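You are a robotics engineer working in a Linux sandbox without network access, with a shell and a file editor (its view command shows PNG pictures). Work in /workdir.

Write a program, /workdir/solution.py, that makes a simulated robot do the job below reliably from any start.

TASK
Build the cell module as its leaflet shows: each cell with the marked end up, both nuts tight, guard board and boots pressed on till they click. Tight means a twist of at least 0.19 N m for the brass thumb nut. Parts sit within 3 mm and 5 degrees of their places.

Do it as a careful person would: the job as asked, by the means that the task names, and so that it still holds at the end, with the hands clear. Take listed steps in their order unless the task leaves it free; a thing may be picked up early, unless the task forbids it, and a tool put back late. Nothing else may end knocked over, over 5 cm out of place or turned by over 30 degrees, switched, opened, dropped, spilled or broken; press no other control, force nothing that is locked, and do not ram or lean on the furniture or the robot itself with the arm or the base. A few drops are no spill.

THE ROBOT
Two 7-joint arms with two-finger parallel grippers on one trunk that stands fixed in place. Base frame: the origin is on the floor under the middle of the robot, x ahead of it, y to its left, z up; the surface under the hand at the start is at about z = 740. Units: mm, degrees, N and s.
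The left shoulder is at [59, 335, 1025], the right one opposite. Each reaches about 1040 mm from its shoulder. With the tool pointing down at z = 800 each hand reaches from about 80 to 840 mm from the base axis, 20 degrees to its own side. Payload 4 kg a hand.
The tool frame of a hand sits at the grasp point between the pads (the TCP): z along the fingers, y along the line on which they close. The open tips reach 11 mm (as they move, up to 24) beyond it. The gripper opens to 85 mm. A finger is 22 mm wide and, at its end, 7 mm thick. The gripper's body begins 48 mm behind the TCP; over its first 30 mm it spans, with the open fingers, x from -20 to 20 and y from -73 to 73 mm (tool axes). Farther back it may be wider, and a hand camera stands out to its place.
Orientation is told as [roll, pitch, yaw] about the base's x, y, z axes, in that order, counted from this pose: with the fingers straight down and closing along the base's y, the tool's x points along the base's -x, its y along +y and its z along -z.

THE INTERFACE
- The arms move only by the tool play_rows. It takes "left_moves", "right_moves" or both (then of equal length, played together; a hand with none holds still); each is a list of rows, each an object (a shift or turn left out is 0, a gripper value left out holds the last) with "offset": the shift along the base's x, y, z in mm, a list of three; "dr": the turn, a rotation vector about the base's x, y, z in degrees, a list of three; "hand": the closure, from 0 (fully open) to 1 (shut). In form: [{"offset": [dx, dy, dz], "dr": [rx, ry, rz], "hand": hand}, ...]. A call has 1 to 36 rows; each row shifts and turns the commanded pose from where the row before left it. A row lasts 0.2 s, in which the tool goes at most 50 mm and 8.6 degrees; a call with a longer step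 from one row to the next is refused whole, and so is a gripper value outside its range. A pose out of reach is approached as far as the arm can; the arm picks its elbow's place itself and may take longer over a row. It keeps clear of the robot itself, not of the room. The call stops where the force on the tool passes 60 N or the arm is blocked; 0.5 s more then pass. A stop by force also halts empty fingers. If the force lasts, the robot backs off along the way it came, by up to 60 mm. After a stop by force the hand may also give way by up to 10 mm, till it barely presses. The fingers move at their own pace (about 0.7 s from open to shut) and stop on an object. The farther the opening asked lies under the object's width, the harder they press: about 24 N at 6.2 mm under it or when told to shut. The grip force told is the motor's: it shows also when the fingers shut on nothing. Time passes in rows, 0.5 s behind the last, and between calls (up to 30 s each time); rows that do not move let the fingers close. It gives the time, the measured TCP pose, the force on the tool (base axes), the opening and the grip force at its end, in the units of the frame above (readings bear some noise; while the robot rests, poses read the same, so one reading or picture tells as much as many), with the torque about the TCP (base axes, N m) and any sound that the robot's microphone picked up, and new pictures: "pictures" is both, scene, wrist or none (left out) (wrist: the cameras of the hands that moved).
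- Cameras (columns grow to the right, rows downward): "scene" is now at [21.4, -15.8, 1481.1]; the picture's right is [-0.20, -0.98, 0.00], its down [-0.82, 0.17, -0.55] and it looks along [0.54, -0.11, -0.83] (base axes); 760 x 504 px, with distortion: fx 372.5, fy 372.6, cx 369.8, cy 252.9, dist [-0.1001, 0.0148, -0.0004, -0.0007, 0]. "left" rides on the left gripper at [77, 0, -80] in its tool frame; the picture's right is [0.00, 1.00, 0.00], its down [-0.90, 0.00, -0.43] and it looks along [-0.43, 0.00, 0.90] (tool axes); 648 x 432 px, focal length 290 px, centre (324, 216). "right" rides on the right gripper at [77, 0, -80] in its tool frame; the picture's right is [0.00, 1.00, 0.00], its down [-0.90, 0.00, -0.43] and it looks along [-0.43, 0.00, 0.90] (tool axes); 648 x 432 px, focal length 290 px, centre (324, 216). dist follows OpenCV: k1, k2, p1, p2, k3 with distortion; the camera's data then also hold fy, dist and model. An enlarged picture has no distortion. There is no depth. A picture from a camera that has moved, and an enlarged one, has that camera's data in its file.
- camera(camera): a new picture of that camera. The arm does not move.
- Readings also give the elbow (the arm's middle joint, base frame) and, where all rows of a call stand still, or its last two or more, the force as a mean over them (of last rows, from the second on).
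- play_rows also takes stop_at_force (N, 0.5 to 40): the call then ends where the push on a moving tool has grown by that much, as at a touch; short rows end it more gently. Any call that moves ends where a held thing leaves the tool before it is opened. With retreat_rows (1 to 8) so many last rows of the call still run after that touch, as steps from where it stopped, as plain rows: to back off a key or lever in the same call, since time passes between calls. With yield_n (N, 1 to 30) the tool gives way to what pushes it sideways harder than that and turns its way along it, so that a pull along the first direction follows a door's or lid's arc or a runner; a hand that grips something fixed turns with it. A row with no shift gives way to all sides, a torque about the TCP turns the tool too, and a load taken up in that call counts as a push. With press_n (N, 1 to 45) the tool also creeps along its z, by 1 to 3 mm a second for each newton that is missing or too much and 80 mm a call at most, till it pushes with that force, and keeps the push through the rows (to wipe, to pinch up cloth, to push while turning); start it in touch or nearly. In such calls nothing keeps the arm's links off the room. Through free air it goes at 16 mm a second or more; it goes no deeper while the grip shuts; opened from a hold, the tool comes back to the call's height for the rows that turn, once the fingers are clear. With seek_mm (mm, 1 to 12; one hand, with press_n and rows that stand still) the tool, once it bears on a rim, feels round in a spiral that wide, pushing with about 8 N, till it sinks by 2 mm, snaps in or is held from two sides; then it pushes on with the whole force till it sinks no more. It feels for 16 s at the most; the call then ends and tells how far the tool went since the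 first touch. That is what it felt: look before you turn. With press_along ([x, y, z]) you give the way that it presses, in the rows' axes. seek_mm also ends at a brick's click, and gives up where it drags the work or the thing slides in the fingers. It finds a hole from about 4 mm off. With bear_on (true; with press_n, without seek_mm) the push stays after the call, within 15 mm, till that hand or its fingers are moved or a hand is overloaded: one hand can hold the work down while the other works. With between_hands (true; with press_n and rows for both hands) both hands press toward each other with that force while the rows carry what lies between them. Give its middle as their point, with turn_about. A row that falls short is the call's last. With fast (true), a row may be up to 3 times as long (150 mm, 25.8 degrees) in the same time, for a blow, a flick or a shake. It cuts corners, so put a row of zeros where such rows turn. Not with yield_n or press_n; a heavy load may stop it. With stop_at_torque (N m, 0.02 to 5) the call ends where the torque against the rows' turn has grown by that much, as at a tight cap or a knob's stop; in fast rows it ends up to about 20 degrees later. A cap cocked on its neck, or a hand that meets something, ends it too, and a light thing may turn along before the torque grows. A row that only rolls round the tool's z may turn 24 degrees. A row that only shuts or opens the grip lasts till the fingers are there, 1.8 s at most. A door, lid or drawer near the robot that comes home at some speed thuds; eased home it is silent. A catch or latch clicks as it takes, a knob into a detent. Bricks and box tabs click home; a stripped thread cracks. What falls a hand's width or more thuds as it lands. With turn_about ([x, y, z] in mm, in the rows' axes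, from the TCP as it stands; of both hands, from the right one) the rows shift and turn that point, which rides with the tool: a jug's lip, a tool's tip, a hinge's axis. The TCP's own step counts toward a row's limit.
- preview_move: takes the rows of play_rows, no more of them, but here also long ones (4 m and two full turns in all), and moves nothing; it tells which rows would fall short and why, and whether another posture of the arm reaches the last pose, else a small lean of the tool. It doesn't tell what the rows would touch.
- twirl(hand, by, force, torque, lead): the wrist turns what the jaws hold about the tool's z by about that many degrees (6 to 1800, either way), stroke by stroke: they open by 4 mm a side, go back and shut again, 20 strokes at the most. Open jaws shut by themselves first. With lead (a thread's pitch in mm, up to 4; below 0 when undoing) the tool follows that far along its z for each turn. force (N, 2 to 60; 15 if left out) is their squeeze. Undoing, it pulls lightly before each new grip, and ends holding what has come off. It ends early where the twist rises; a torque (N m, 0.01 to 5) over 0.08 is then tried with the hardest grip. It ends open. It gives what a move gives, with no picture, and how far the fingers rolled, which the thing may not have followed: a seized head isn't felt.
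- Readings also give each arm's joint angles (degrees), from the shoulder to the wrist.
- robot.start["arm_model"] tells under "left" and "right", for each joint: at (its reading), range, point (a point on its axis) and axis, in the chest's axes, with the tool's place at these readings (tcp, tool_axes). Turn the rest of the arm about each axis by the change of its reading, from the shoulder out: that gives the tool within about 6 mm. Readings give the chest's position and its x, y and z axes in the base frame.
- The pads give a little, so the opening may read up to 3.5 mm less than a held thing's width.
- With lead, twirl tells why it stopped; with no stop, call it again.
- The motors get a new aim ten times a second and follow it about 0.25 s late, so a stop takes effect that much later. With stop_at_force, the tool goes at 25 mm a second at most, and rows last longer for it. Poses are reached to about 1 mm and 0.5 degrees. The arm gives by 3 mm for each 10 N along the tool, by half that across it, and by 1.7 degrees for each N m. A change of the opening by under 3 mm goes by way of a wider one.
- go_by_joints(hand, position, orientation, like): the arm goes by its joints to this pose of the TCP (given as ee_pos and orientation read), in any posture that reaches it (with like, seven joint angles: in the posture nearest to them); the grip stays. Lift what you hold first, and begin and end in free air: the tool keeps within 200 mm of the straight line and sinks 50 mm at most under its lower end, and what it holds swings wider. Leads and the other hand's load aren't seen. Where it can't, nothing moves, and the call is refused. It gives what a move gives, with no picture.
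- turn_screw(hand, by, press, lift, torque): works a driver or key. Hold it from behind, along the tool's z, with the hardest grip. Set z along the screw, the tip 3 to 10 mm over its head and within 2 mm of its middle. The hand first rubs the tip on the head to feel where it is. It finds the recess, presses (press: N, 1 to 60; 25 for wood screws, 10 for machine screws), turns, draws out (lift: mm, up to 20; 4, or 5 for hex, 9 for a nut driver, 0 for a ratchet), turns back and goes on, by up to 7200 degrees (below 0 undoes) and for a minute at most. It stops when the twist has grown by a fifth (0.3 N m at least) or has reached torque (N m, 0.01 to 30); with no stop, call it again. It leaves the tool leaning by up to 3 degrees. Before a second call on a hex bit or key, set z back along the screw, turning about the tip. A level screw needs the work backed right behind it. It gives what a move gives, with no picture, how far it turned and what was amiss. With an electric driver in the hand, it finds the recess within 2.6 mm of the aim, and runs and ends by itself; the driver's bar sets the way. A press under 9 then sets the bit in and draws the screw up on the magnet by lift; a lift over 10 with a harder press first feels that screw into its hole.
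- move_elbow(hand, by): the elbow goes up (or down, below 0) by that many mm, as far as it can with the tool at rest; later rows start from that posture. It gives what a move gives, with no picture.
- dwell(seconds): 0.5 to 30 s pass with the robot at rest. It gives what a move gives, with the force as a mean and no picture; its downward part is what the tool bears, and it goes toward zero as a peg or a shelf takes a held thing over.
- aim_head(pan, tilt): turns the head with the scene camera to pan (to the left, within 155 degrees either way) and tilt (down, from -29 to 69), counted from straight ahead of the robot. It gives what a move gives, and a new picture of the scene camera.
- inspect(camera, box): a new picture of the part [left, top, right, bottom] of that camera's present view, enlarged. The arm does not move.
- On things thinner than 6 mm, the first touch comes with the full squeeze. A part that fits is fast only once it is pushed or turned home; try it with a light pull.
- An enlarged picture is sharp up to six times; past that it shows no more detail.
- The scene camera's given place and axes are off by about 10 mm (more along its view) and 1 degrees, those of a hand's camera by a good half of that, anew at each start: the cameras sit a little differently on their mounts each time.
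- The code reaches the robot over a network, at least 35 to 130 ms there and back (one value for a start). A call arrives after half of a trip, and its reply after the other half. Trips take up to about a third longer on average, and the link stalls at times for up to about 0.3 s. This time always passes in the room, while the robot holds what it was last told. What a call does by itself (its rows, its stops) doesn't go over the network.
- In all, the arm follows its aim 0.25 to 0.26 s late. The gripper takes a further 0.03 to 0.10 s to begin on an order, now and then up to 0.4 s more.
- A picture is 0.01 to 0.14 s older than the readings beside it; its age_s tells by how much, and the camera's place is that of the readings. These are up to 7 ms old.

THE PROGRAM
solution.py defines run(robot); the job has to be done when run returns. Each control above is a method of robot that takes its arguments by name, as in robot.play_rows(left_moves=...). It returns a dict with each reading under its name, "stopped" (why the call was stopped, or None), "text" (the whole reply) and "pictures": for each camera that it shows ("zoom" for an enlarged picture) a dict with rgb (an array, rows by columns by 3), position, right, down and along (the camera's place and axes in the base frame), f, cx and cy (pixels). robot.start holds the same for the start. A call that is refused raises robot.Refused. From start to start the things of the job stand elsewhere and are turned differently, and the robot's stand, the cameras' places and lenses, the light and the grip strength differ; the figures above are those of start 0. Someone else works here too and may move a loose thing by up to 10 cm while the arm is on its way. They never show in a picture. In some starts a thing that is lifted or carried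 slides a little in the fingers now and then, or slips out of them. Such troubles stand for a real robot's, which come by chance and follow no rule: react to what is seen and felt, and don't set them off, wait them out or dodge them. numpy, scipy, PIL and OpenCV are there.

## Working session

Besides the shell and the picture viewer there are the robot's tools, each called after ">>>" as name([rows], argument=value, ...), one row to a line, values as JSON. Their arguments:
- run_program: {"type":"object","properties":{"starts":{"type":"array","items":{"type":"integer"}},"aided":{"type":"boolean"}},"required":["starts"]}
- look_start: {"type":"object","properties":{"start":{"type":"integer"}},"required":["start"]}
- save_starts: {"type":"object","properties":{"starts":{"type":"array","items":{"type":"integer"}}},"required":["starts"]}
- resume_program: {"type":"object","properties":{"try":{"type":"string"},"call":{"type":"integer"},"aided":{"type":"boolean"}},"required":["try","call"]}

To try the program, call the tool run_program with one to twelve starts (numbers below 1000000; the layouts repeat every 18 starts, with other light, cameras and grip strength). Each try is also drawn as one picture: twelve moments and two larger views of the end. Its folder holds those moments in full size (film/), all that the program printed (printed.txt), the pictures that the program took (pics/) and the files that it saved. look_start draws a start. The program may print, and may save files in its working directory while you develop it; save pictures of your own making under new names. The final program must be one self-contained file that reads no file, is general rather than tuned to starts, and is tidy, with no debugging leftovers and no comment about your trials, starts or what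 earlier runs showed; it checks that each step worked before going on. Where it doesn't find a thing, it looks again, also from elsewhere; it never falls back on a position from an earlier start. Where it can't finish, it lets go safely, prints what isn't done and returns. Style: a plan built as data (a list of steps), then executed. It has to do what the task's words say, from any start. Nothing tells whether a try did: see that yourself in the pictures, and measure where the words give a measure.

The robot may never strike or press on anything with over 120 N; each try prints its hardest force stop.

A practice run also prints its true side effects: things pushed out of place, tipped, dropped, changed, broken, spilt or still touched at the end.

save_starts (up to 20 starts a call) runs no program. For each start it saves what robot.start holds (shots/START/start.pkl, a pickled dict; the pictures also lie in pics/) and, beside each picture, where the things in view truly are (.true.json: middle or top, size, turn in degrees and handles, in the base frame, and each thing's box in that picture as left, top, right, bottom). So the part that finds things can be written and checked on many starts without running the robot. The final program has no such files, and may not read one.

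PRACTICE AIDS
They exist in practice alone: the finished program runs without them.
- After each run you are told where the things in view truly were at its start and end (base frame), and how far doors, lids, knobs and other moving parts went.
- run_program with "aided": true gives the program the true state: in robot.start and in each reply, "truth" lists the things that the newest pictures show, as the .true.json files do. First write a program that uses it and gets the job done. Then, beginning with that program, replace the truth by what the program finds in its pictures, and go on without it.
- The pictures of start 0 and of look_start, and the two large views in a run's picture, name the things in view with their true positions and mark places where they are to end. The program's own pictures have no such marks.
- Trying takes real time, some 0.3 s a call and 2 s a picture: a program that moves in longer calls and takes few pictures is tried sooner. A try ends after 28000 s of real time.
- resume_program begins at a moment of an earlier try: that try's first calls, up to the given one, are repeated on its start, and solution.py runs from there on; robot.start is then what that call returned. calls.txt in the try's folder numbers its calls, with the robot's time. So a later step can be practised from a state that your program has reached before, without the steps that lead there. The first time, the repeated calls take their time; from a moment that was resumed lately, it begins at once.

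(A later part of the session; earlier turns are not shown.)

>>> run_program(starts=[84,85,86,87,88,89,102,103,104,105,106,107])

```text
start 84: the program ran to its end; ended at 1567 s after 619 calls; force stops 0; side effects: none; picture: runs/027_start84/film.png
truly, at the start (base frame, mm): module base middle [465.0, -83.0, 798.0], turned 35.0 degrees; temperature sensor middle [765.0, -102.0, 769.0], turned 31.0 degrees; teal cell middle [475.0, 192.0, 751.0], turned 90.0 degrees; teal cell middle [637.0, 107.0, 781.0], turned 163.0 degrees; teal cell middle [560.0, 150.0, 781.0], turned -176.0 degrees; teal cell middle [719.0, 205.0, 781.0], turned -129.0 degrees; teal cell middle [590.0, 103.0, 781.0], turned 95.0 degrees; teal cell middle [666.0, 205.0, 781.0], turned -35.0 degrees; teal cell middle [613.0, 205.0, 781.0], turned 12.0 degrees; teal cell middle [719.0, 150.0, 781.0], turned 59.0 degrees; spacer sleeve middle [463.0, 90.0, 765.0], turned 121.0 degrees; spacer sleeve middle [440.0, -282.0, 765.0], turned -129.0 degrees; upper cell holder middle [787.0, 15.0, 760.0], turned -90.0 degrees; copper bus plate middle [685.0, 50.0, 757.0], turned -90.0 degrees; copper bus plate middle [685.0, -35.0, 757.0], turned -90.0 degrees; clamp cover middle [783.0, -230.0, 764.0], turned -103.0 degrees
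truly, at the end (base frame, mm): module base middle [465.0, -83.0, 798.0], turned 35.0 degrees; teal cell middle [464.0, -58.0, 791.0], turned 132.0 degrees; teal cell middle [443.0, -125.0, 789.0], turned -57.0 degrees; teal cell middle [441.0, -74.0, 790.0], turned -21.0 degrees; teal cell middle [511.0, -77.0, 792.0], turned -99.0 degrees; teal cell middle [418.0, -90.0, 789.0], turned 93.0 degrees; teal cell middle [488.0, -92.0, 791.0], turned -24.0 degrees; teal cell middle [465.0, -109.0, 790.0], turned -71.0 degrees; teal cell middle [487.0, -42.0, 791.0], turned 158.0 degrees; spacer sleeve middle [407.0, -125.0, 778.0], turned -165.0 degrees; spacer sleeve middle [524.0, -42.0, 782.0], turned -108.0 degrees; upper cell holder middle [464.0, -84.0, 820.0], turned -145.0 degrees; copper bus plate middle [440.0, -100.0, 825.0], turned -145.0 degrees; copper bus plate middle [487.0, -68.0, 827.0], turned -144.0 degrees; clamp cover middle [464.0, -84.0, 835.0], turned 35.0 degrees; brass thumb nut middle [522.0, -43.0, 852.0], turned 159.0 degrees
The module is built.

start 85: the program ran to its end; ended at 2026 s after 779 calls; force stops 0; side effects: none; picture: runs/027_start85/film.png
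truly, at the start (base frame, mm): module base middle [442.0, -21.0, 799.0], turned -156.0 degrees; temperature sensor middle [805.0, 74.0, 763.0], turned -173.0 degrees; teal cell middle [281.0, 145.0, 775.0], turned -82.0 degrees; teal cell middle [599.0, -68.0, 781.0], turned 24.0 degrees; teal cell middle [510.0, 200.0, 781.0], turned -176.0 degrees; teal cell middle [669.0, 255.0, 781.0], turned -129.0 degrees; teal cell middle [563.0, 200.0, 781.0], turned -82.0 degrees; teal cell middle [616.0, 255.0, 781.0], turned -35.0 degrees; teal cell middle [563.0, 255.0, 781.0], turned 12.0 degrees; teal cell middle [669.0, 200.0, 781.0], turned 59.0 degrees; spacer sleeve middle [679.0, -293.0, 765.0], turned -137.0 degrees; spacer sleeve middle [466.0, -251.0, 771.0], turned 126.0 degrees; upper cell holder middle [737.0, 65.0, 760.0], turned -90.0 degrees; copper bus plate middle [635.0, 100.0, 757.0], turned -90.0 degrees; copper bus plate middle [635.0, 15.0, 757.0], turned -90.0 degrees; clamp cover middle [737.0, -150.0, 764.0], turned -90.0 degrees
truly, at the end (base frame, mm): module base middle [442.0, -22.0, 799.0], turned -156.0 degrees; temperature sensor middle [443.0, -22.0, 779.0], turned 46.0 degrees; teal cell middle [489.0, -24.0, 792.0], turned 125.0 degrees; teal cell middle [413.0, -58.0, 790.0], turned 117.0 degrees; teal cell middle [447.0, 3.0, 791.0], turned 74.0 degrees; teal cell middle [421.0, -8.0, 790.0], turned -19.0 degrees; teal cell middle [472.0, 15.0, 792.0], turned 36.0 degrees; teal cell middle [396.0, -19.0, 789.0], turned -10.0 degrees; teal cell middle [464.0, -35.0, 791.0], turned -136.0 degrees; spacer sleeve middle [377.0, -51.0, 778.0], turned 156.0 degrees; upper cell holder middle [441.0, -22.0, 820.0], turned -156.0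 degrees; copper bus plate middle [415.0, -33.0, 826.0], turned -156.0 degrees; copper bus plate middle [466.0, -11.0, 827.0], turned -156.0 degrees; clamp cover middle [441.0, -22.0, 835.0], turned 24.0 degrees; brass thumb nut middle [375.0, -51.0, 848.0], turned 9.0 degrees; brass thumb nut middle [507.0, 8.0, 853.0], turned 47.0 degrees
Stopped: 8 attempts at the red boot have failed. Not done: red boot, black boot.

start 86: the program ran to its end; ended at 1457 s after 602 calls; force stops 0; side effects: none; picture: runs/027_start86/film.png
truly, at the start (base frame, mm): module base middle [420.0, 53.0, 798.0], turned -37.0 degrees; temperature sensor middle [513.0, 312.0, 769.0], turned 46.0 degrees; teal cell middle [413.0, 339.0, 751.0], turned -93.0 degrees; teal cell middle [616.0, 250.0, 781.0], turned 137.0 degrees; teal cell middle [510.0, 250.0, 781.0], turned -176.0 degrees; teal cell middle [669.0, 305.0, 781.0], turned -129.0 degrees; teal cell middle [563.0, 250.0, 781.0], turned -82.0 degrees; teal cell middle [616.0, 305.0, 781.0], turned -35.0 degrees; teal cell middle [563.0, 305.0, 781.0], turned 12.0 degrees; teal cell middle [669.0, 250.0, 781.0], turned 59.0 degrees; spacer sleeve middle [808.0, -110.0, 765.0], turned 59.0 degrees; spacer sleeve middle [678.0, -58.0, 771.0], turned 74.0 degrees; upper cell holder middle [737.0, 115.0, 760.0], turned -90.0 degrees; copper bus plate middle [635.0, 150.0, 757.0], turned -90.0 degrees; copper bus plate middle [635.0, 65.0, 757.0], turned -90.0 degrees; clamp cover middle [737.0, -100.0, 764.0], turned -90.0 degrees
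truly, at the end (base frame, mm): module base middle [420.0, 54.0, 798.0], turned -37.0 degrees; temperature sensor middle [421.0, 53.0, 778.0], turned 49.0 degrees; teal cell middle [444.0, 62.0, 791.0], turned -103.0 degrees; teal cell middle [374.0, 62.0, 789.0], turned 26.0 degrees; teal cell middle [466.0, 45.0, 792.0], turned 56.0 degrees; teal cell middle [396.0, 45.0, 790.0], turned -171.0 degrees; teal cell middle [400.0, 96.0, 789.0], turned -163.0 degrees; teal cell middle [419.0, 28.0, 791.0], turned -46.0 degrees; teal cell middle [441.0, 12.0, 792.0], turned 99.0 degrees; teal cell middle [422.0, 79.0, 790.0], turned -2.0 degrees; spacer sleeve middle [478.0, 9.0, 783.0], turned 166.0 degrees; spacer sleeve middle [363.0, 97.0, 778.0], turned -126.0 degrees; upper cell holder middle [420.0, 53.0, 820.0], turned 143.0 degrees; copper bus plate middle [397.0, 70.0, 826.0], turned -37.0 degrees; copper bus plate middle [441.0, 36.0, 827.0], turned -37.0 degrees; clamp cover middle [419.0, 55.0, 835.0], turned -37.0 degrees
The module is built.

start 87: the program ran to its end; ended at 1686 s after 639 calls; force stops 0; side effects: none; picture: runs/027_start87/film.png
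truly, at the start (base frame, mm): module base middle [575.0, 10.0, 801.0], turned -90.0 degrees; temperature sensor middle [829.0, 202.0, 769.0], turned -163.0 degrees; teal cell middle [363.0, 204.0, 775.0], turned 114.0 degrees; teal cell middle [666.0, 200.0, 781.0], turned 137.0 degrees; teal cell middle [560.0, 200.0, 781.0], turned -176.0 degrees; teal cell middle [719.0, 255.0, 781.0], turned -129.0 degrees; teal cell middle [592.0, 156.0, 781.0], turned -3.0 degrees; teal cell middle [666.0, 255.0, 781.0], turned -35.0 degrees; teal cell middle [613.0, 255.0, 781.0], turned 12.0 degrees; teal cell middle [719.0, 200.0, 781.0], turned 59.0 degrees; spacer sleeve middle [596.0, -222.0, 771.0], turned 21.0 degrees; spacer sleeve middle [493.0, -204.0, 765.0], turned 36.0 degrees; upper cell holder middle [787.0, 65.0, 760.0], turned -90.0 degrees; copper bus plate middle [685.0, 100.0, 757.0], turned -90.0 degrees; copper bus plate middle [685.0, 15.0, 757.0], turned -90.0 degrees; clamp cover middle [787.0, -150.0, 764.0], turned -90.0 degrees
truly, at the end (base frame, mm): module base middle [576.0, 10.0, 801.0], turned -90.0 degrees; temperature sensor middle [576.0, 10.0, 781.0], turned 79.0 degrees; teal cell middle [597.0, -4.0, 793.0], turned 149.0 degrees; teal cell middle [597.0, 52.0, 793.0], turned 159.0 degrees; teal cell middle [597.0, 24.0, 793.0], turned 173.0 degrees; teal cell middle [597.0, -32.0, 793.0], turned 118.0 degrees; teal cell middle [554.0, 52.0, 793.0], turned 106.0 degrees; teal cell middle [555.0, -4.0, 793.0], turned -17.0 degrees; teal cell middle [555.0, 24.0, 793.0], turned -36.0 degrees; teal cell middle [555.0, -32.0, 793.0], turned -70.0 degrees; spacer sleeve middle [575.0, 83.0, 783.0], turned 158.0 degrees; spacer sleeve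 middle [576.0, -62.0, 783.0], turned -124.0 degrees; upper cell holder middle [576.0, 10.0, 822.0], turned -90.0 degrees; copper bus plate middle [576.0, 37.0, 829.0], turned -90.0 degrees; copper bus plate middle [576.0, -18.0, 829.0], turned -90.0 degrees; clamp cover middle [576.0, 10.0, 837.0], turned -90.0 degrees
The module is built.

start 88: the program ran to its end; ended at 1399 s after 536 calls; force stops 0; side effects: none; picture: runs/027_start88/film.png
truly, at the start (base frame, mm): module base middle [447.0, 0.0, 799.0], turned -36.0 degrees; temperature sensor middle [786.0, -130.0, 769.0], turned -73.0 degrees; teal cell middle [313.0, 140.0, 775.0], turned -143.0 degrees; teal cell middle [616.0, 150.0, 781.0], turned 137.0 degrees; teal cell middle [510.0, 150.0, 781.0], turned -176.0 degrees; teal cell middle [669.0, 205.0, 781.0], turned -129.0 degrees; teal cell middle [563.0, 150.0, 781.0], turned -82.0 degrees; teal cell middle [616.0, 205.0, 781.0], turned -35.0 degrees; teal cell middle [563.0, 205.0, 781.0], turned 12.0 degrees; teal cell middle [669.0, 150.0, 781.0], turned 59.0 degrees; spacer sleeve middle [730.0, -315.0, 771.0], turned 44.0 degrees; spacer sleeve middle [637.0, -343.0, 765.0], turned 3.0 degrees; upper cell holder middle [737.0, 15.0, 760.0], turned -90.0 degrees; copper bus plate middle [635.0, 50.0, 757.0], turned -90.0 degrees; copper bus plate middle [635.0, -35.0, 757.0], turned -90.0 degrees; clamp cover middle [737.0, -200.0, 764.0], turned -90.0 degrees
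truly, at the end (base frame, mm): module base middle [446.0, 1.0, 799.0], turned -36.0 degrees; teal cell middle [470.0, 9.0, 792.0], turned 161.0 degrees; teal cell middle [445.0, -25.0, 791.0], turned -146.0 degrees; teal cell middle [423.0, -8.0, 790.0], turned -137.0 degrees; teal cell middle [468.0, -41.0, 792.0], turned -163.0 degrees; teal cell middle [425.0, 42.0, 790.0], turned -157.0 degrees; teal cell middle [400.0, 9.0, 789.0], turned -82.0 degrees; teal cell middle [448.0, 26.0, 791.0], turned -9.0 degrees; teal cell middle [492.0, -7.0, 792.0], turned 24.0 degrees; spacer sleeve middle [389.0, 43.0, 779.0], turned -102.0 degrees; spacer sleeve middle [505.0, -42.0, 783.0], turned -112.0 degrees; upper cell holder middle [446.0, 1.0, 820.0], turned 143.0 degrees; copper bus plate middle [467.0, -16.0, 828.0], turned -36.0 degrees; copper bus plate middle [423.0, 18.0, 826.0], turned -37.0 degrees; clamp cover middle [445.0, 1.0, 835.0], turned -37.0 degrees; brass thumb nut middle [387.0, 44.0, 849.0], turned 83.0 degrees
The module is built.

start 89: the program ran to its end; ended at 1648 s after 646 calls; force stops 0; side effects: none; picture: runs/027_start89/film.png
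truly, at the start (base frame, mm): module base middle [505.0, -41.0, 798.0], turned -73.0 degrees; temperature sensor middle [725.0, 109.0, 769.0], turned -64.0 degrees; teal cell middle [561.0, 231.0, 781.0], turned -30.0 degrees; teal cell middle [683.0, 54.0, 781.0], turned 87.0 degrees; teal cell middle [610.0, 150.0, 781.0], turned -176.0 degrees; teal cell middle [769.0, 205.0, 781.0], turned -129.0 degrees; teal cell middle [667.0, 11.0, 781.0], turned 86.0 degrees; teal cell middle [716.0, 205.0, 781.0], turned -35.0 degrees; teal cell middle [663.0, 205.0, 781.0], turned 12.0 degrees; teal cell middle [769.0, 150.0, 781.0], turned 59.0 degrees; spacer sleeve middle [491.0, -320.0, 765.0], turned -79.0 degrees; spacer sleeve middle [665.0, -237.0, 771.0], turned -139.0 degrees; upper cell holder middle [837.0, 15.0, 760.0], turned -90.0 degrees; copper bus plate middle [735.0, 50.0, 757.0], turned -90.0 degrees; copper bus plate middle [735.0, -35.0, 757.0], turned -90.0 degrees; clamp cover middle [837.0, -200.0, 764.0], turned -90.0 degrees
truly, at the end (base frame, mm): module base middle [504.0, -40.0, 798.0], turned -73.0 degrees; temperature sensor middle [505.0, -41.0, 778.0], turned 3.0 degrees; teal cell middle [472.0, -5.0, 789.0], turned -117.0 degrees; teal cell middle [529.0, -48.0, 791.0], turned -161.0 degrees; teal cell middle [480.0, -32.0, 790.0], turned 180.0 degrees; teal cell middle [537.0, -74.0, 791.0], turned -161.0 degrees; teal cell middle [488.0, -60.0, 790.0], turned -178.0 degrees; teal cell middle [513.0, 6.0, 789.0], turned -79.0 degrees; teal cell middle [520.0, -21.0, 790.0], turned -120.0 degrees; teal cell middle [496.0, -86.0, 791.0], turned -88.0 degrees; spacer sleeve middle [525.0, -109.0, 782.0], turned -160.0 degrees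; spacer sleeve middle [484.0, 29.0, 778.0], turned 19.0 degrees; upper cell holder middle [504.0, -39.0, 820.0], turned -74.0 degrees; copper bus plate middle [496.0, -12.0, 825.0], turned 105.0 degrees; copper bus plate middle [512.0, -66.0, 827.0], turned -74.0 degrees; clamp cover middle [504.0, -39.0, 835.0], turned -73.0 degrees
The module is built.

start 102: the program ran to its end; ended at 1894 s after 712 calls; force stops 0; side effects: none; picture: runs/027_start102/film.png
truly, at the start (base frame, mm): module base middle [465.0, -83.0, 798.0], turned 35.0 degrees; temperature sensor middle [765.0, -102.0, 769.0], turned 31.0 degrees; teal cell middle [475.0, 192.0, 751.0], turned 90.0 degrees; teal cell middle [637.0, 107.0, 781.0], turned 163.0 degrees; teal cell middle [560.0, 150.0, 781.0], turned -176.0 degrees; teal cell middle [719.0, 205.0, 781.0], turned -129.0 degrees; teal cell middle [590.0, 103.0, 781.0], turned 95.0 degrees; teal cell middle [666.0, 205.0, 781.0], turned -35.0 degrees; teal cell middle [613.0, 205.0, 781.0], turned 12.0 degrees; teal cell middle [719.0, 150.0, 781.0], turned 59.0 degrees; spacer sleeve middle [463.0, 90.0, 765.0], turned 121.0 degrees; spacer sleeve middle [440.0, -282.0, 765.0], turned -129.0 degrees; upper cell holder middle [787.0, 15.0, 760.0], turned -90.0 degrees; copper bus plate middle [685.0, 50.0, 757.0], turned -90.0 degrees; copper bus plate middle [685.0, -35.0, 757.0], turned -90.0 degrees; clamp cover middle [783.0, -230.0, 764.0], turned -103.0 degrees
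truly, at the end (base frame, mm): module base middle [465.0, -84.0, 798.0], turned 35.0 degrees; teal cell middle [464.0, -59.0, 791.0], turned 135.0 degrees; teal cell middle [418.0, -91.0, 789.0], turned -31.0 degrees; teal cell middle [441.0, -75.0, 790.0], turned 43.0 degrees; teal cell middle [511.0, -77.0, 792.0], turned -60.0 degrees; teal cell middle [442.0, -125.0, 789.0], turned 46.0 degrees; teal cell middle [488.0, -93.0, 791.0], turned -121.0 degrees; teal cell middle [465.0, -109.0, 790.0], turned -136.0 degrees; teal cell middle [487.0, -42.0, 791.0], turned 175.0 degrees; spacer sleeve middle [406.0, -125.0, 778.0], turned -44.0 degrees; spacer sleeve middle [524.0, -42.0, 782.0], turned -106.0 degrees; upper cell holder middle [464.0, -84.0, 820.0], turned -145.0 degrees; copper bus plate middle [441.0, -101.0, 825.0], turned 35.0 degrees; copper bus plate middle [487.0, -69.0, 827.0], turned -145.0 degrees; clamp cover middle [464.0, -84.0, 835.0], turned 35.0 degrees; brass thumb nut middle [522.0, -43.0, 852.0], turned -132.0 degrees
The module is built.

start 103: the program ran to its end; ended at 1597 s after 608 calls; force stops 0; side effects: none; picture: runs/027_start103/film.png
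truly, at the start (base frame, mm): module base middle [442.0, -21.0, 799.0], turned -156.0 degrees; temperature sensor middle [805.0, 74.0, 763.0], turned -173.0 degrees; teal cell middle [281.0, 145.0, 775.0], turned -82.0 degrees; teal cell middle [599.0, -68.0, 781.0], turned 24.0 degrees; teal cell middle [510.0, 200.0, 781.0], turned -176.0 degrees; teal cell middle [669.0, 255.0, 781.0], turned -129.0 degrees; teal cell middle [563.0, 200.0, 781.0], turned -82.0 degrees; teal cell middle [616.0, 255.0, 781.0], turned -35.0 degrees; teal cell middle [563.0, 255.0, 781.0], turned 12.0 degrees; teal cell middle [669.0, 200.0, 781.0], turned 59.0 degrees; spacer sleeve middle [679.0, -293.0, 765.0], turned -137.0 degrees; spacer sleeve middle [466.0, -251.0, 771.0], turned 126.0 degrees; upper cell holder middle [737.0, 65.0, 760.0], turned -90.0 degrees; copper bus plate middle [635.0, 100.0, 757.0], turned -90.0 degrees; copper bus plate middle [635.0, 15.0, 757.0], turned -90.0 degrees; clamp cover middle [737.0, -150.0, 764.0], turned -90.0 degrees
truly, at the end (base frame, mm): module base middle [442.0, -21.0, 799.0], turned -157.0 degrees; temperature sensor middle [443.0, -21.0, 779.0], turned 70.0 degrees; teal cell middle [438.0, -45.0, 790.0], turned -140.0 degrees; teal cell middle [489.0, -23.0, 792.0], turned 97.0 degrees; teal cell middle [412.0, -56.0, 789.0], turned -52.0 degrees; teal cell middle [463.0, -34.0, 791.0], turned 48.0 degrees; teal cell middle [421.0, -7.0, 790.0], turned 44.0 degrees; teal cell middle [472.0, 16.0, 792.0], turned -16.0 degrees; teal cell middle [446.0, 4.0, 791.0], turned -148.0 degrees; teal cell middle [395.0, -18.0, 789.0], turned -118.0 degrees; spacer sleeve middle [376.0, -49.0, 778.0], turned 145.0 degrees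; spacer sleeve middle [509.0, 8.0, 783.0], turned 124.0 degrees; upper cell holder middle [441.0, -21.0, 820.0], turned -157.0 degrees; copper bus plate middle [415.0, -33.0, 826.0], turned -157.0 degrees; copper bus plate middle [466.0, -10.0, 827.0], turned -156.0 degrees; clamp cover middle [440.0, -20.0, 835.0], turned 23.0 degrees
The module is built.

start 104: the program ran to its end; ended at 1943 s after 744 calls; force stops 0; side effects: none; picture: runs/027_start104/film.png
truly, at the start (base frame, mm): module base middle [420.0, 53.0, 798.0], turned -37.0 degrees; temperature sensor middle [513.0, 312.0, 769.0], turned 46.0 degrees; teal cell middle [413.0, 339.0, 751.0], turned -93.0 degrees; teal cell middle [616.0, 250.0, 781.0], turned 137.0 degrees; teal cell middle [510.0, 250.0, 781.0], turned -176.0 degrees; teal cell middle [669.0, 305.0, 781.0], turned -129.0 degrees; teal cell middle [563.0, 250.0, 781.0], turned -82.0 degrees; teal cell middle [616.0, 305.0, 781.0], turned -35.0 degrees; teal cell middle [563.0, 305.0, 781.0], turned 12.0 degrees; teal cell middle [669.0, 250.0, 781.0], turned 59.0 degrees; spacer sleeve middle [808.0, -110.0, 765.0], turned 59.0 degrees; spacer sleeve middle [678.0, -58.0, 771.0], turned 74.0 degrees; upper cell holder middle [737.0, 115.0, 760.0], turned -90.0 degrees; copper bus plate middle [635.0, 150.0, 757.0], turned -90.0 degrees; copper bus plate middle [635.0, 65.0, 757.0], turned -90.0 degrees; clamp cover middle [737.0, -100.0, 764.0], turned -90.0 degrees
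truly, at the end (base frame, mm): module base middle [419.0, 53.0, 798.0], turned -38.0 degrees; temperature sensor middle [420.0, 52.0, 778.0], turned -10.0 degrees; teal cell middle [465.0, 44.0, 792.0], turned -112.0 degrees; teal cell middle [399.0, 95.0, 789.0], turned 67.0 degrees; teal cell middle [440.0, 11.0, 792.0], turned -135.0 degrees; teal cell middle [443.0, 61.0, 791.0], turned 147.0 degrees; teal cell middle [373.0, 62.0, 789.0], turned 147.0 degrees; teal cell middle [418.0, 28.0, 791.0], turned -45.0 degrees; teal cell middle [395.0, 45.0, 790.0], turned 21.0 degrees; teal cell middle [421.0, 78.0, 790.0], turned -23.0 degrees; spacer sleeve middle [477.0, 9.0, 783.0], turned 135.0 degrees; spacer sleeve middle [363.0, 96.0, 778.0], turned -62.0 degrees; upper cell holder middle [418.0, 53.0, 820.0], turned -38.0 degrees; copper bus plate middle [440.0, 37.0, 827.0], turned -37.0 degrees; copper bus plate middle [396.0, 70.0, 826.0], turned -37.0 degrees; clamp cover middle [418.0, 53.0, 835.0], turned -37.0 degrees
The module is built.

start 105: the program ran to its end; ended at 1481 s after 575 calls; force stops 0; side effects: none; picture: runs/027_start105/film.png
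truly, at the start (base frame, mm): module base middle [575.0, 10.0, 801.0], turned -90.0 degrees; temperature sensor middle [829.0, 202.0, 769.0], turned -163.0 degrees; teal cell middle [363.0, 204.0, 775.0], turned 114.0 degrees; teal cell middle [666.0, 200.0, 781.0], turned 137.0 degrees; teal cell middle [560.0, 200.0, 781.0], turned -176.0 degrees; teal cell middle [719.0, 255.0, 781.0], turned -129.0 degrees; teal cell middle [592.0, 156.0, 781.0], turned -3.0 degrees; teal cell middle [666.0, 255.0, 781.0], turned -35.0 degrees; teal cell middle [613.0, 255.0, 781.0], turned 12.0 degrees; teal cell middle [719.0, 200.0, 781.0], turned 59.0 degrees; spacer sleeve middle [596.0, -222.0, 771.0], turned 21.0 degrees; spacer sleeve middle [493.0, -204.0, 765.0], turned 36.0 degrees; upper cell holder middle [787.0, 65.0, 760.0], turned -90.0 degrees; copper bus plate middle [685.0, 100.0, 757.0], turned -90.0 degrees; copper bus plate middle [685.0, 15.0, 757.0], turned -90.0 degrees; clamp cover middle [787.0, -150.0, 764.0], turned -90.0 degrees
truly, at the end (base frame, mm): module base middle [575.0, 10.0, 801.0], turned -90.0 degrees; temperature sensor middle [576.0, 10.0, 781.0], turned -81.0 degrees; teal cell middle [597.0, -4.0, 793.0], turned 159.0 degrees; teal cell middle [597.0, 52.0, 793.0], turned 146.0 degrees; teal cell middle [597.0, 24.0, 793.0], turned 144.0 degrees; teal cell middle [597.0, -32.0, 793.0], turned 147.0 degrees; teal cell middle [555.0, 52.0, 793.0], turned 160.0 degrees; teal cell middle [555.0, -4.0, 793.0], turned -54.0 degrees; teal cell middle [555.0, 24.0, 793.0], turned -32.0 degrees; teal cell middle [555.0, -32.0, 793.0], turned -25.0 degrees; spacer sleeve middle [576.0, 82.0, 783.0], turned 155.0 degrees; spacer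 sleeve middle [575.0, -62.0, 783.0], turned 169.0 degrees; upper cell holder middle [576.0, 10.0, 822.0], turned 90.0 degrees; copper bus plate middle [575.0, 37.0, 829.0], turned -89.0 degrees; copper bus plate middle [576.0, -18.0, 829.0], turned 90.0 degrees; clamp cover middle [576.0, 10.0, 837.0], turned -90.0 degrees
The module is built.

start 106: the program ran to its end; ended at 1437 s after 530 calls; force stops 0; side effects: none; picture: runs/027_start106/film.png
truly, at the start (base frame, mm): module base middle [447.0, 0.0, 799.0], turned -36.0 degrees; temperature sensor middle [786.0, -130.0, 769.0], turned -73.0 degrees; teal cell middle [313.0, 140.0, 775.0], turned -143.0 degrees; teal cell middle [616.0, 150.0, 781.0], turned 137.0 degrees; teal cell middle [510.0, 150.0, 781.0], turned -176.0 degrees; teal cell middle [669.0, 205.0, 781.0], turned -129.0 degrees; teal cell middle [563.0, 150.0, 781.0], turned -82.0 degrees; teal cell middle [616.0, 205.0, 781.0], turned -35.0 degrees; teal cell middle [563.0, 205.0, 781.0], turned 12.0 degrees; teal cell middle [669.0, 150.0, 781.0], turned 59.0 degrees; spacer sleeve middle [730.0, -315.0, 771.0], turned 44.0 degrees; spacer sleeve middle [637.0, -343.0, 765.0], turned 3.0 degrees; upper cell holder middle [737.0, 15.0, 760.0], turned -90.0 degrees; copper bus plate middle [635.0, 50.0, 757.0], turned -90.0 degrees; copper bus plate middle [635.0, -35.0, 757.0], turned -90.0 degrees; clamp cover middle [737.0, -200.0, 764.0], turned -90.0 degrees
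truly, at the end (base frame, mm): module base middle [447.0, 1.0, 799.0], turned -36.0 degrees; temperature sensor middle [448.0, 1.0, 779.0], turned 47.0 degrees; teal cell middle [471.0, 9.0, 792.0], turned 149.0 degrees; teal cell middle [425.0, 42.0, 790.0], turned 57.0 degrees; teal cell middle [423.0, -8.0, 790.0], turned 71.0 degrees; teal cell middle [493.0, -8.0, 792.0], turned -174.0 degrees; teal cell middle [401.0, 9.0, 789.0], turned -168.0 degrees; teal cell middle [446.0, -25.0, 791.0], turned -14.0 degrees; teal cell middle [448.0, 26.0, 791.0], turned 77.0 degrees; teal cell middle [468.0, -41.0, 792.0], turned 155.0 degrees; spacer sleeve middle [389.0, 44.0, 779.0], turned 87.0 degrees; spacer sleeve middle [506.0, -42.0, 783.0], turned -94.0 degrees; upper cell holder middle [446.0, 0.0, 820.0], turned 144.0 degrees; copper bus plate middle [468.0, -17.0, 828.0], turned -36.0 degrees; copper bus plate middle [423.0, 18.0, 826.0], turned 144.0 degrees; clamp cover middle [446.0, 2.0, 835.0], turned -36.0 degrees
The module is built.

start 107: the program ran to its end; ended at 2478 s after 990 calls; force stops 0; side effects: none; picture: runs/027_start107/film.png
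truly, at the start (base frame, mm): module base middle [505.0, -41.0, 798.0], turned -73.0 degrees; temperature sensor middle [725.0, 109.0, 769.0], turned -64.0 degrees; teal cell middle [561.0, 231.0, 781.0], turned -30.0 degrees; teal cell middle [683.0, 54.0, 781.0], turned 87.0 degrees; teal cell middle [610.0, 150.0, 781.0], turned -176.0 degrees; teal cell middle [769.0, 205.0, 781.0], turned -129.0 degrees; teal cell middle [667.0, 11.0, 781.0], turned 86.0 degrees; teal cell middle [716.0, 205.0, 781.0], turned -35.0 degrees; teal cell middle [663.0, 205.0, 781.0], turned 12.0 degrees; teal cell middle [769.0, 150.0, 781.0], turned 59.0 degrees; spacer sleeve middle [491.0, -320.0, 765.0], turned -79.0 degrees; spacer sleeve middle [665.0, -237.0, 771.0], turned -139.0 degrees; upper cell holder middle [837.0, 15.0, 760.0], turned -90.0 degrees; copper bus plate middle [735.0, 50.0, 757.0], turned -90.0 degrees; copper bus plate middle [735.0, -35.0, 757.0], turned -90.0 degrees; clamp cover middle [837.0, -200.0, 764.0], turned -90.0 degrees
truly, at the end (base frame, mm): module base middle [504.0, -41.0, 798.0], turned -73.0 degrees; temperature sensor middle [505.0, -41.0, 778.0], turned 9.0 degrees; teal cell middle [472.0, -7.0, 789.0], turned -131.0 degrees; teal cell middle [528.0, -48.0, 791.0], turned -45.0 degrees; teal cell middle [480.0, -34.0, 790.0], turned -154.0 degrees; teal cell middle [496.0, -88.0, 791.0], turned 169.0 degrees; teal cell middle [488.0, -60.0, 790.0], turned 176.0 degrees; teal cell middle [512.0, 6.0, 789.0], turned -64.0 degrees; teal cell middle [521.0, -22.0, 790.0], turned 146.0 degrees; teal cell middle [536.0, -75.0, 791.0], turned 18.0 degrees; spacer sleeve middle [525.0, -110.0, 782.0], turned -123.0 degrees;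 spacer sleeve middle [484.0, 28.0, 778.0], turned -133.0 degrees; upper cell holder middle [504.0, -40.0, 820.0], turned -73.0 degrees; copper bus plate middle [496.0, -14.0, 825.0], turned 107.0 degrees; copper bus plate middle [511.0, -66.0, 827.0], turned -73.0 degrees; clamp cover middle [504.0, -39.0, 835.0], turned 107.0 degrees
Stopped: 8 attempts at the thumb nut have failed. Not done: thumb nut, guard board, red bo
```

```bash
cd /workdir; sed -i 's/||\/seek_mm|heard: \[^s\]\//||\/heard: [^s]\//' sm; W=170 N=30 ./sm 027 | grep -v "END real\|FINAL\|module is built\|gone \[\] new \[\] missing \[\]"
```

```text
== 027_start102
3:   #137 t317 l 14 [-179.3 -298.6 98.4] F [-0.6 -1.5 0.2] w12.3 L[15.5 -21.3 125.7][-0.3 0. 0.2] [51. 44. 12. 60. -7. 76. -67.] STOP stopped in row 14 (left hand): the h
3: PRINT cell with + up: the cell slipped out of the fingers
3: STOCK 162 10 gone [cell[487. -92. 907.]5] new [cell[563. 31. 780.]0] missing [] 
3: PRINT cell with + up: the cell slipped out of the fingers
3: STOCK 219 10 gone [cell[564. 32. 806.]1] new [cell[564. 33. 781.]0] missing [] 
8:   #329 t809 l 22 [-235.2 -192.3 99.3] F [-0.3 -0.3 -0.2] w12.1 L[48.6 22.3 194.2][-0.2 -0.2 1.7] [29. 41. -25. 70. 18. 72. 99.] STOP stopped in row 22 (left hand): the
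8: PRINT cell with - up: the cell slipped out of the fingers
8: STOCK 354 10 gone [cell[490. -40. 905.]175] new [cell[587. 37. 757.]90] missing [] 
19: PRINT RETEST [[1.3, 0.03], [2.9, 0.07], [4.4, 0.03], [6.1, 0.04], [7.4, 0.03], [9.0, -0.02], [10.5, -0.06], [11.9, 0.02], [13.6, -0.04], [15.2, 0.04]]
19: PRINT RETEST [[1.2, 0.2], [2.6, 0.26]]
== 027_start103
19: PRINT RETEST [[1.3, 0.11], [2.5, 0.05], [4.3, 0.13], [5.7, 0.1], [7.2, 0.08], [8.8, 0.06], [10.2, 0.03], [11.8, 0.06], [13.5, -0.03], [15.0, -0.02]]
19: PRINT RETEST [[1.1, 0.05], [2.7, -0.05], [4.3, -0.01], [5.9, -0.02], [7.3, -0.08], [8.9, -0.14], [10.5, -0.1], [11.6, 0.09], [13.1, 0.18], [14.2, 0.21]]
== 027_start104
4: PRINT cell with + up: the cell slipped out of the fingers
4: STOCK 184 5 gone [cell[415. 322. 842.]97] new [cell[448. 338. 755.]99] missing [] 
4: PRINT cell with + up: the cell slipped out of the fingers
4: STOCK 205 5 gone [cell[438. 316. 846.]90] new [cell[465. 335. 781.]180] missing [] 
4:   #213 t555 l 28 [-265.3 -66.2 61.3] F [-0.1 0.5 1.1] w11.5 L[-128.5 162.9 138.4][-24.5 -65.5 -24.5] [-34. 50. -58. 94. 18. 77. -55.] STOP stopped in row 27 (left hand
4: PRINT cell with + up: the cell slipped out of the fingers
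4: STOCK 227 5 gone [cell[385. 247. 879.]93] new [cell[440. 233. 753.]83] missing [] 
4: PRINT cell with + up: the cell is no longer where it was
4: STOCK 244 5 gone [cell[440. 233. 754.]83] new [cell[440. 233. 754.]97] missing [] 
4: PRINT cell with + up: the cell slipped out of the fingers
4: PRINT cell with + up: the cell is no longer where it was
15: PRINT thumb nut: the nut slipped out of the fingers
15: STOCK 562 10 gone [nut[546. -72. 878.]24] new [nut[559. -90. 752.]3] missing [] 
19: PRINT RETEST [[1.2, 0.2], [2.5, 0.19], [4.2, 0.18], [5.9, 0.14], [7.2, 0.11], [8.6, 0.09], [10.3, 0.1], [11.8, 0.03], [13.3, 0.06], [15.0, -0.01]]
19: PRINT RETEST [[1.7, 0.04], [2.9, 0.07], [4.4, -0.01], [6.1, -0.01], [7.6, 0.0], [9.0, 0.06], [10.3, 0.13], [11.5, 0.25]]
== 027_start105
19: PRINT black boot: the black boot is no longer where it was
19: STOCK 494 5 gone [black boot[678. -132. 763.]7] new [black boot[661. -230. 755.]1] missing [] 
19: PRINT RETEST [[1.4, 0.04], [2.8, 0.06], [4.6, -0.01], [5.8, 0.09], [7.7, -0.02], [9.1, -0.09], [10.5, -0.04], [11.9, 0.05], [13.4, 0.01], [15.2, -0.04]]
19: PRINT RETEST [[1.4, 0.16], [2.8, 0.21], [4.4, 0.06], [5.9, 0.08], [7.2, 0.14], [8.8, 0.08], [10.2, 0.1], [11.9, -0.02], [13.5, 0.04], [14.8, 0.18]]
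== 027_start106
19: PRINT RETEST [[1.5, 0.06], [2.9, 0.05], [4.3, 0.02], [6.0, 0.04], [7.7, 0.01], [9.2, 0.0], [10.7, 0.03], [12.1, -0.05], [13.7, -0.09], [15.0, 0.0]]
19: PRINT RETEST [[1.5, 0.09], [2.7, 0.05], [4.1, 0.02], [5.8, 0.03], [7.3, 0.03], [9.0, 0.01], [10.3, 0.02], [11.9, -0.05], [13.2, 0.0], [15.1, -0.01]]
== 027_start107
6:   #190 t380 l 22 [-142.8 -225.7 68.7] F [0.2 -0.5 -0.3] w11.7 L[-110.8 135.5 168.3][-0.6 -0.2 76.] [25. 43. 7. 68. -6. 69. -22.] STOP stopped in row 12 (left hand): th
6: PRINT cell with - up: the cell slipped out of the fingers
6: STOCK 214 10 gone [cell[600. 108. 878.]176] new [cell[639. 163. 792.]180] missing [] 
14: PRINT clamp cover: the cover slipped out of the fingers
14: STOCK 414 5 gone [cover[743. -156. 887.]10, board[764. -147. 757.]0] new [cover[735. -146. 768.]16] missing [board] 
14: STOCK 438 10 gone [] new [] missing [board] 
14: STOCK 474 18 gone [] new [] missing [board] 
14: STOCK 499 10 gone [] new [] missing [board] 
14: STOCK 524 10 gone [] new [] missing [board] 
14: STOCK 546 10 gone [] new [] missing [board] 
14: STOCK 558 5 gone [] new [] missing [board] 
14: STOCK 568 5 gone [] new [] missing [board] 
14: STOCK 578 5 gone [] new [] missing [board] 
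14: STOCK 590 5 gone [] new [] missing [board] 
14: STOCK 600 5 gone [] new [] missing [board] 
14: STOCK 610 5 gone [] new [] missing [board] 
14: STOCK 622 5 gone [] new [] missing [board] 
14: STOCK 634 5 gone [] new [] missing [board] 
14: STOCK 645 5 gone [] new [] missing [board] 
15: PRINT thumb nut: the nut slipped out of the fingers
15: STOCK 701 10 gone [nut[613. -56. 866.]11] new [board[765. -147. 757.]4, nut[711. -68. 748.]3] missing [] 
16: PRINT thumb nut: the nut is no longer where it was
16:   #797 t1998 r 33 [-187.2 -40.6 123.9] F [0.6 -0.7 -0.4] w16.1 L[81. 98.3 123.][-0.1 -0.5 -110.7] [27. 47. 6. 61. -2. 71. -16.] STOP stopped in row 19 (right hand): t
16: PRINT thumb nut: the nut slipped out of the fingers
16: STOCK 822 10 gone [nut[621. -87. 874.]7] new [nut[649. -82. 748.]3] missing [] 
16: PRINT thumb nut: the nut slipped out of the fingers
16: STOCK 855 10 gone [nut[649. -82. 769.]6] new [nut[649. -80. 748.]2] missing [] 
== 027_start84
16: PRINT thumb nut: the nut slipped out of the fingers
16: STOCK 454 5 gone [nut[558. -270. 772.]18] new [nut[562. -270. 753.]3] missing [] 
16: PRINT thumb nut: the nut is no longer where it was
16: STOCK 468 5 gone [nut[559. -273. 750.]6] new [nut[621. -297. 753.]5] missing [] 
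19: PRINT RETEST [[0.8, 0.18], [2.6, 0.29]]
19: PRINT RETEST [[1.2, 0.17], [2.5, 0.12], [4.0, 0.09], [5.5, 0.14], [7.0, 0.11], [8.8, 0.06], [10.2, -0.01], [11.6, -0.03], [13.1, -0.03], [14.8, -0.03]]
== 027_start85
1:   #114 t287 l 13 [-146.8 -239.9 98.4] F [-0.3 -1. 0.2] w11.6 L[-42. -20.9 122.5][-0.1 0.2 0.3] [47. 32. 14. 83. -7. 64. -37.] STOP stopped in row 13 (left hand): the h
1: PRINT cell with + up: the cell slipped out of the fingers
1: STOCK 141 10 gone [cell[466. 15. 900.]5] new [cell[517. 91. 780.]0] missing [] 
18: PRINT red boot: the red boot does not go in
18: PRINT red boot: the red boot is no longer where it was
18: PRINT red boot: the red boot is no longer where it was
18: PRINT red boot: the red boot is no longer where it was
18: PRINT red boot: the red boot is no longer where it was
18: PRINT red boot: the red boot is no longer where it was
18: PRINT red boot: the fingers did not get hold of the red boot
18: PRINT red boot: the fingers did not get hold of the red boot
18: PRINT Stopped: 8 attempts at the red boot have failed. Not done: red boot, black boot.
18: PRINT RETEST [[1.3, 0.08], [2.6, 0.04], [4.0, 0.06], [5.8, 0.03], [7.3, 0.03], [8.7, 0.07], [10.3, 0.03], [11.9, -0.09], [13.3, -0.06], [15.1, -0.1]]
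18: PRINT RETEST [[1.4, 0.1], [3.1, 0.08], [4.5, 0.07], [6.1, 0.04], [7.8, -0.02], [9.2, -0.03], [10.8, -0.03], [12.3, -0.05], [14.1, -0.11], [15.2, -0.04]]
== 027_start86
19: PRINT RETEST [[1.0, 0.12], [2.5, 0.21], [3.5, 0.28]]
19: PRINT RETEST [[1.2, 0.26]]
== 027_start87
: STOCK 39 18 gone [] new missing [sleeve] 
: STOCK 81 10 gone [] new [] missing [sleeve] 
: STOCK 117 18 gone [] new [sleeve[492. -204. 765.]180] missing [] 
11: PRINT upper holder: the holder is no longer where it was
11: STOCK 407 10 gone [holder[394. 67. 760.]5] new [holder[412. -3. 754.]0] missing [] 
19: PRINT RETEST [[1.1, 0.05], [2.8, 0.28]]
19: PRINT RETEST [[1.0, 0.19], [2.6, 0.24]]
== 027_start88
19: PRINT RETEST [[0.8, 0.12], [2.7, 0.04], [4.3, 0.03], [5.7, 0.09], [7.2, 0.09], [8.5, -0.04], [10.0, 0.13], [11.7, 0.02], [13.2, 0.0], [14.7, 0.01]]
19: PRINT RETEST [[1.3, 0.23]]
== 027_start89
7: PRINT cell with - up: the cell slipped out of the fingers
7: STOCK 218 5 gone [cell[768. 207. 798.]177] new [cell[742. 207. 767.]91] missing [] 
7: PRINT cell with - up: the cell slipped out of the fingers
7: STOCK 250 10 gone [cell[668. 63. 903.]174] new [cell[741. 144. 767.]91] missing [] 
19: PRINT black boot: the fingers did not get hold of the black boot
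19: STOCK 572 5 gone [black boot[775. -255. 754.]4] new [black boot[690. -229. 755.]3] missing [] 
19: PRINT RETEST [[1.3, 0.1], [2.9, 0.05], [4.2, 0.08], [6.0, 0.03], [7.5, 0.04], [8.9, 0.01], [10.6, -0.04], [12.3, -0.04], [13.4, -0.02], [15.3, -0.05]]
19: PRINT RETEST [[1.5, 0.14], [2.7, 0.16], [4.1, 0.14], [5.8, 0.13], [7.2, 0.08], [8.9, 0.06], [10.3, 0.0], [11.9, 0.05], [13.5, 0.06], [15.0, -0.04]]
```

```bash
cd /workdir; W=150 ./lg 027_start107 16 | grep -v "module edges\|fit_module\|^TRUE" | grep -v "^  #.*w8[345]\.[0-9]" | awk '/^  #/{if($0!~/press_n|STOP| 3 \[0. 0. 0.\]|\[0. 0. 25/)next} {print}' | head -90
```

```text
STEP 16 thumb nut
MOVE nut[710. -68. 748.]2 24r w25 d4.5 2/2 to [525. -108. 849.]
  fit108 grip nut at [710.3 -68. 748.2] moved [-0.04 -0.29 -0.] [0. -0. 0.] agree [0.6 0.81 63.]
PRINT thumb nut: the nut is no longer where it was
  fit109 take_stock nut at [710.6 -67.6 748.] moved [0.31 0.39 -0.21] [-0.96 -0.09 23.88] agree [0.72 0.85 599.]
STOCK 789 10 gone [] new [] missing [] 
MOVE nut[711. -68. 748.]2 23r w25 d4.5 2/2 to [525. -108. 849.]
  fit110 grip nut at [710.4 -67.6 748.] moved [-0.17 0. -0.] [0. 0. -0.] agree [0.57 0.76 64.]
  #795 t1991 r 3 [0. 0. 0.] F [0.2 0.2 -0.] w25.0 
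  #796 t1993 r 5 [0. 0. 25.] F [0.2 -0. 0.] w25.0 L[85. 189.4 19.8][0.1 -1.2 141.9] 
  #797 t1998 r 33 [-187.2 -40.6 123.9] F [0.6 -0.7 -0.4] w16.1 L[81. 98.3 123.][-0.1 -0.5 -110.7] [27. 47. 6. 61. -2. 71. -16.] STOP stopped in row 19
  #798 t1999 r 3 [0. 0. 0.] F [-0.1 -0.3 0.1] w24.9 
PRINT thumb nut: the nut slipped out of the fingers
  fit112 take_stock nut at [621.2 -87.1 874.2] moved [0.2 0.23 -1.88] [8.27 1.48 5.4] agree [0.05 0. 765.]
STOCK 822 10 gone [nut[621. -87. 874.]7] new [nut[649. -82. 748.]3] missing [] 
MOVE nut[649. -82. 748.]3 14r w25 d4.5 3/2 to [524. -108. 849.]
  fit113 grip nut at [648.4 -82.5 747.7] moved [-0.73 -0.25 -0.] [0. -0. 0.] agree [0.6 0.25 59.]
  #828 t2073 r 3 [0. 0. 0.] F [0.1 -0. -0.1] w24.9 
  #829 t2075 r 5 [0. 0. 25.] F [-0.1 -0.1 0.1] w15.4 L[80.7 125.9 20.][1.2 -2.4 63.2] STOP stopped in row 5 (right hand): the held thing left the tool
  #830 t2077 r 3 [0. 0. 0.] F [-0.1 -0. 0.] w24.8 
PRINT thumb nut: the nut slipped out of the fingers
  fit115 take_stock nut at [649. -81.7 769.1] moved [0.9 0.03 -3.99] [2.14 -2.7 15.62] agree [0.24 0.59 765.]
STOCK 855 10 gone [nut[649. -82. 769.]6] new [nut[649. -80. 748.]2] missing [] 
MOVE nut[649. -80. 748.]2 14r w25 d4.5 2/2 to [524. -108. 849.]
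  fit116 grip nut at [648.3 -79.4 748.] moved [-0.7 0.27 -0.] [-0. -0. 0.] agree [0.6 0.41 59.]
PRINT thumb nut: the nut is no longer where it was
  fit118 take_stock nut at [649.1 -79.6 747.9] moved [0.72 -0.18 -0.11] [0.37 -0.3 17.99] agree [0.73 0.82 588.]
STOCK 883 10 gone [] new [] missing [] 
MOVE nut[649. -80. 748.]2 14r w25 d4.5 2/2 to [524. -108. 849.]
  fit119 grip nut at [648.9 -79.7 747.9] moved [-0.15 -0.11 0.] [-0. 0. -0.] agree [0.61 0.49 59.]
PRINT thumb nut: the nut is no longer where it was
  fit121 take_stock nut at [649.1 -79.6 747.8] moved [0.16 0.06 -0.08] [-1.01 0.69 10.23] agree [0.74 0.81 588.]
STOCK 910 10 gone [] new [] missing [] 
MOVE nut[649. -80. 748.]2 14r w25 d4.5 2/2 to [524. -108. 849.]
  fit122 grip nut at [649. -79.8 747.8] moved [-0.04 -0.14 -0.] [0. 0. 0.] agree [0.58 0.76 59.]
PRINT thumb nut: the nut is no longer where it was
  fit124 take_stock nut at [649. -79.7 748.] moved [-0.03 0.03 0.19] [-0.74 0.76 15.32] agree [0.76 0.81 586.]
STOCK 937 10 gone [] new [] missing [] 
MOVE nut[649. -80. 748.]1 14r w25 d4.5 1/2 to [524. -108. 849.]
  fit125 grip nut at [649.1 -79.7 748.] moved [0.12 0.03 -0.] [0. 0. -0.] agree [0.59 0.75 59.]
PRINT thumb nut: the nut is no longer where it was
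  fit127 take_stock nut at [649. -79.7 748.3] moved [-0.07 0.04 0.27] [0.24 -0.25 4.56] agree [0.76 0.82 588.]
STOCK 964 10 gone [] new [] missing [] 
MOVE nut[649. -80. 748.]1 14r w25 d4.5 1/2 to [525. -108. 849.]
  fit128 grip nut at [649. -79.8 748.3] moved [-0.07 -0.14 -0.] [0. 0. 0.] agree [0.59 0.78 59.]
PRINT thumb nut: the nut is no longer where it was
PRINT Stopped: 8 attempts at the thumb nut have failed. Not done: thumb nut, guard board, red boot, black boot.
FINAL holder[-0.2 -0. 61.7] plate[-28.3 -0.2 82.6] plate[27.2 -0.9 82.2] cover[-0.6 0.2 73.6] nut[-71.9 0.3 99.8]
MOVE nut[483. 30. 848.]2 1l w25 d10.5 2/2 to [483. 29. 841.]
  fit129 grip nut at [482.5 29.6 847.9] moved [-0.16 0. -0.] [-0. -0. -0.] agree [0.64 0.46 77.]
  #983 t2466 l 3 [0. 0. 0.] F [-0. 0.1 0.1] w24.2 
  #984 t2467 l 3 [0. 0. 0.] F [-0.1 -0.1 -0.] w24.2 
  #985 t2468 l 3 [0. 0. 0.] F [0.3 -0.4 -0.3] w24.2 
  #986 t2470 l 3 [0. 0. 0.] F [0.4 -0.2 -0.2] w24.2 
  #987 t2471 l 3 [0. 0. 0.] F [0. -0.3 0.1] w24.2 
PRINT RETEST [[1.1, 0.19], [2.8, 0.17], [4.2, 0.3]]
  #988 t2472 l 3 [0. 0. 0.] F [0.1 0.1 -0.] w35.0 
END real 2905s cpu 419s
```

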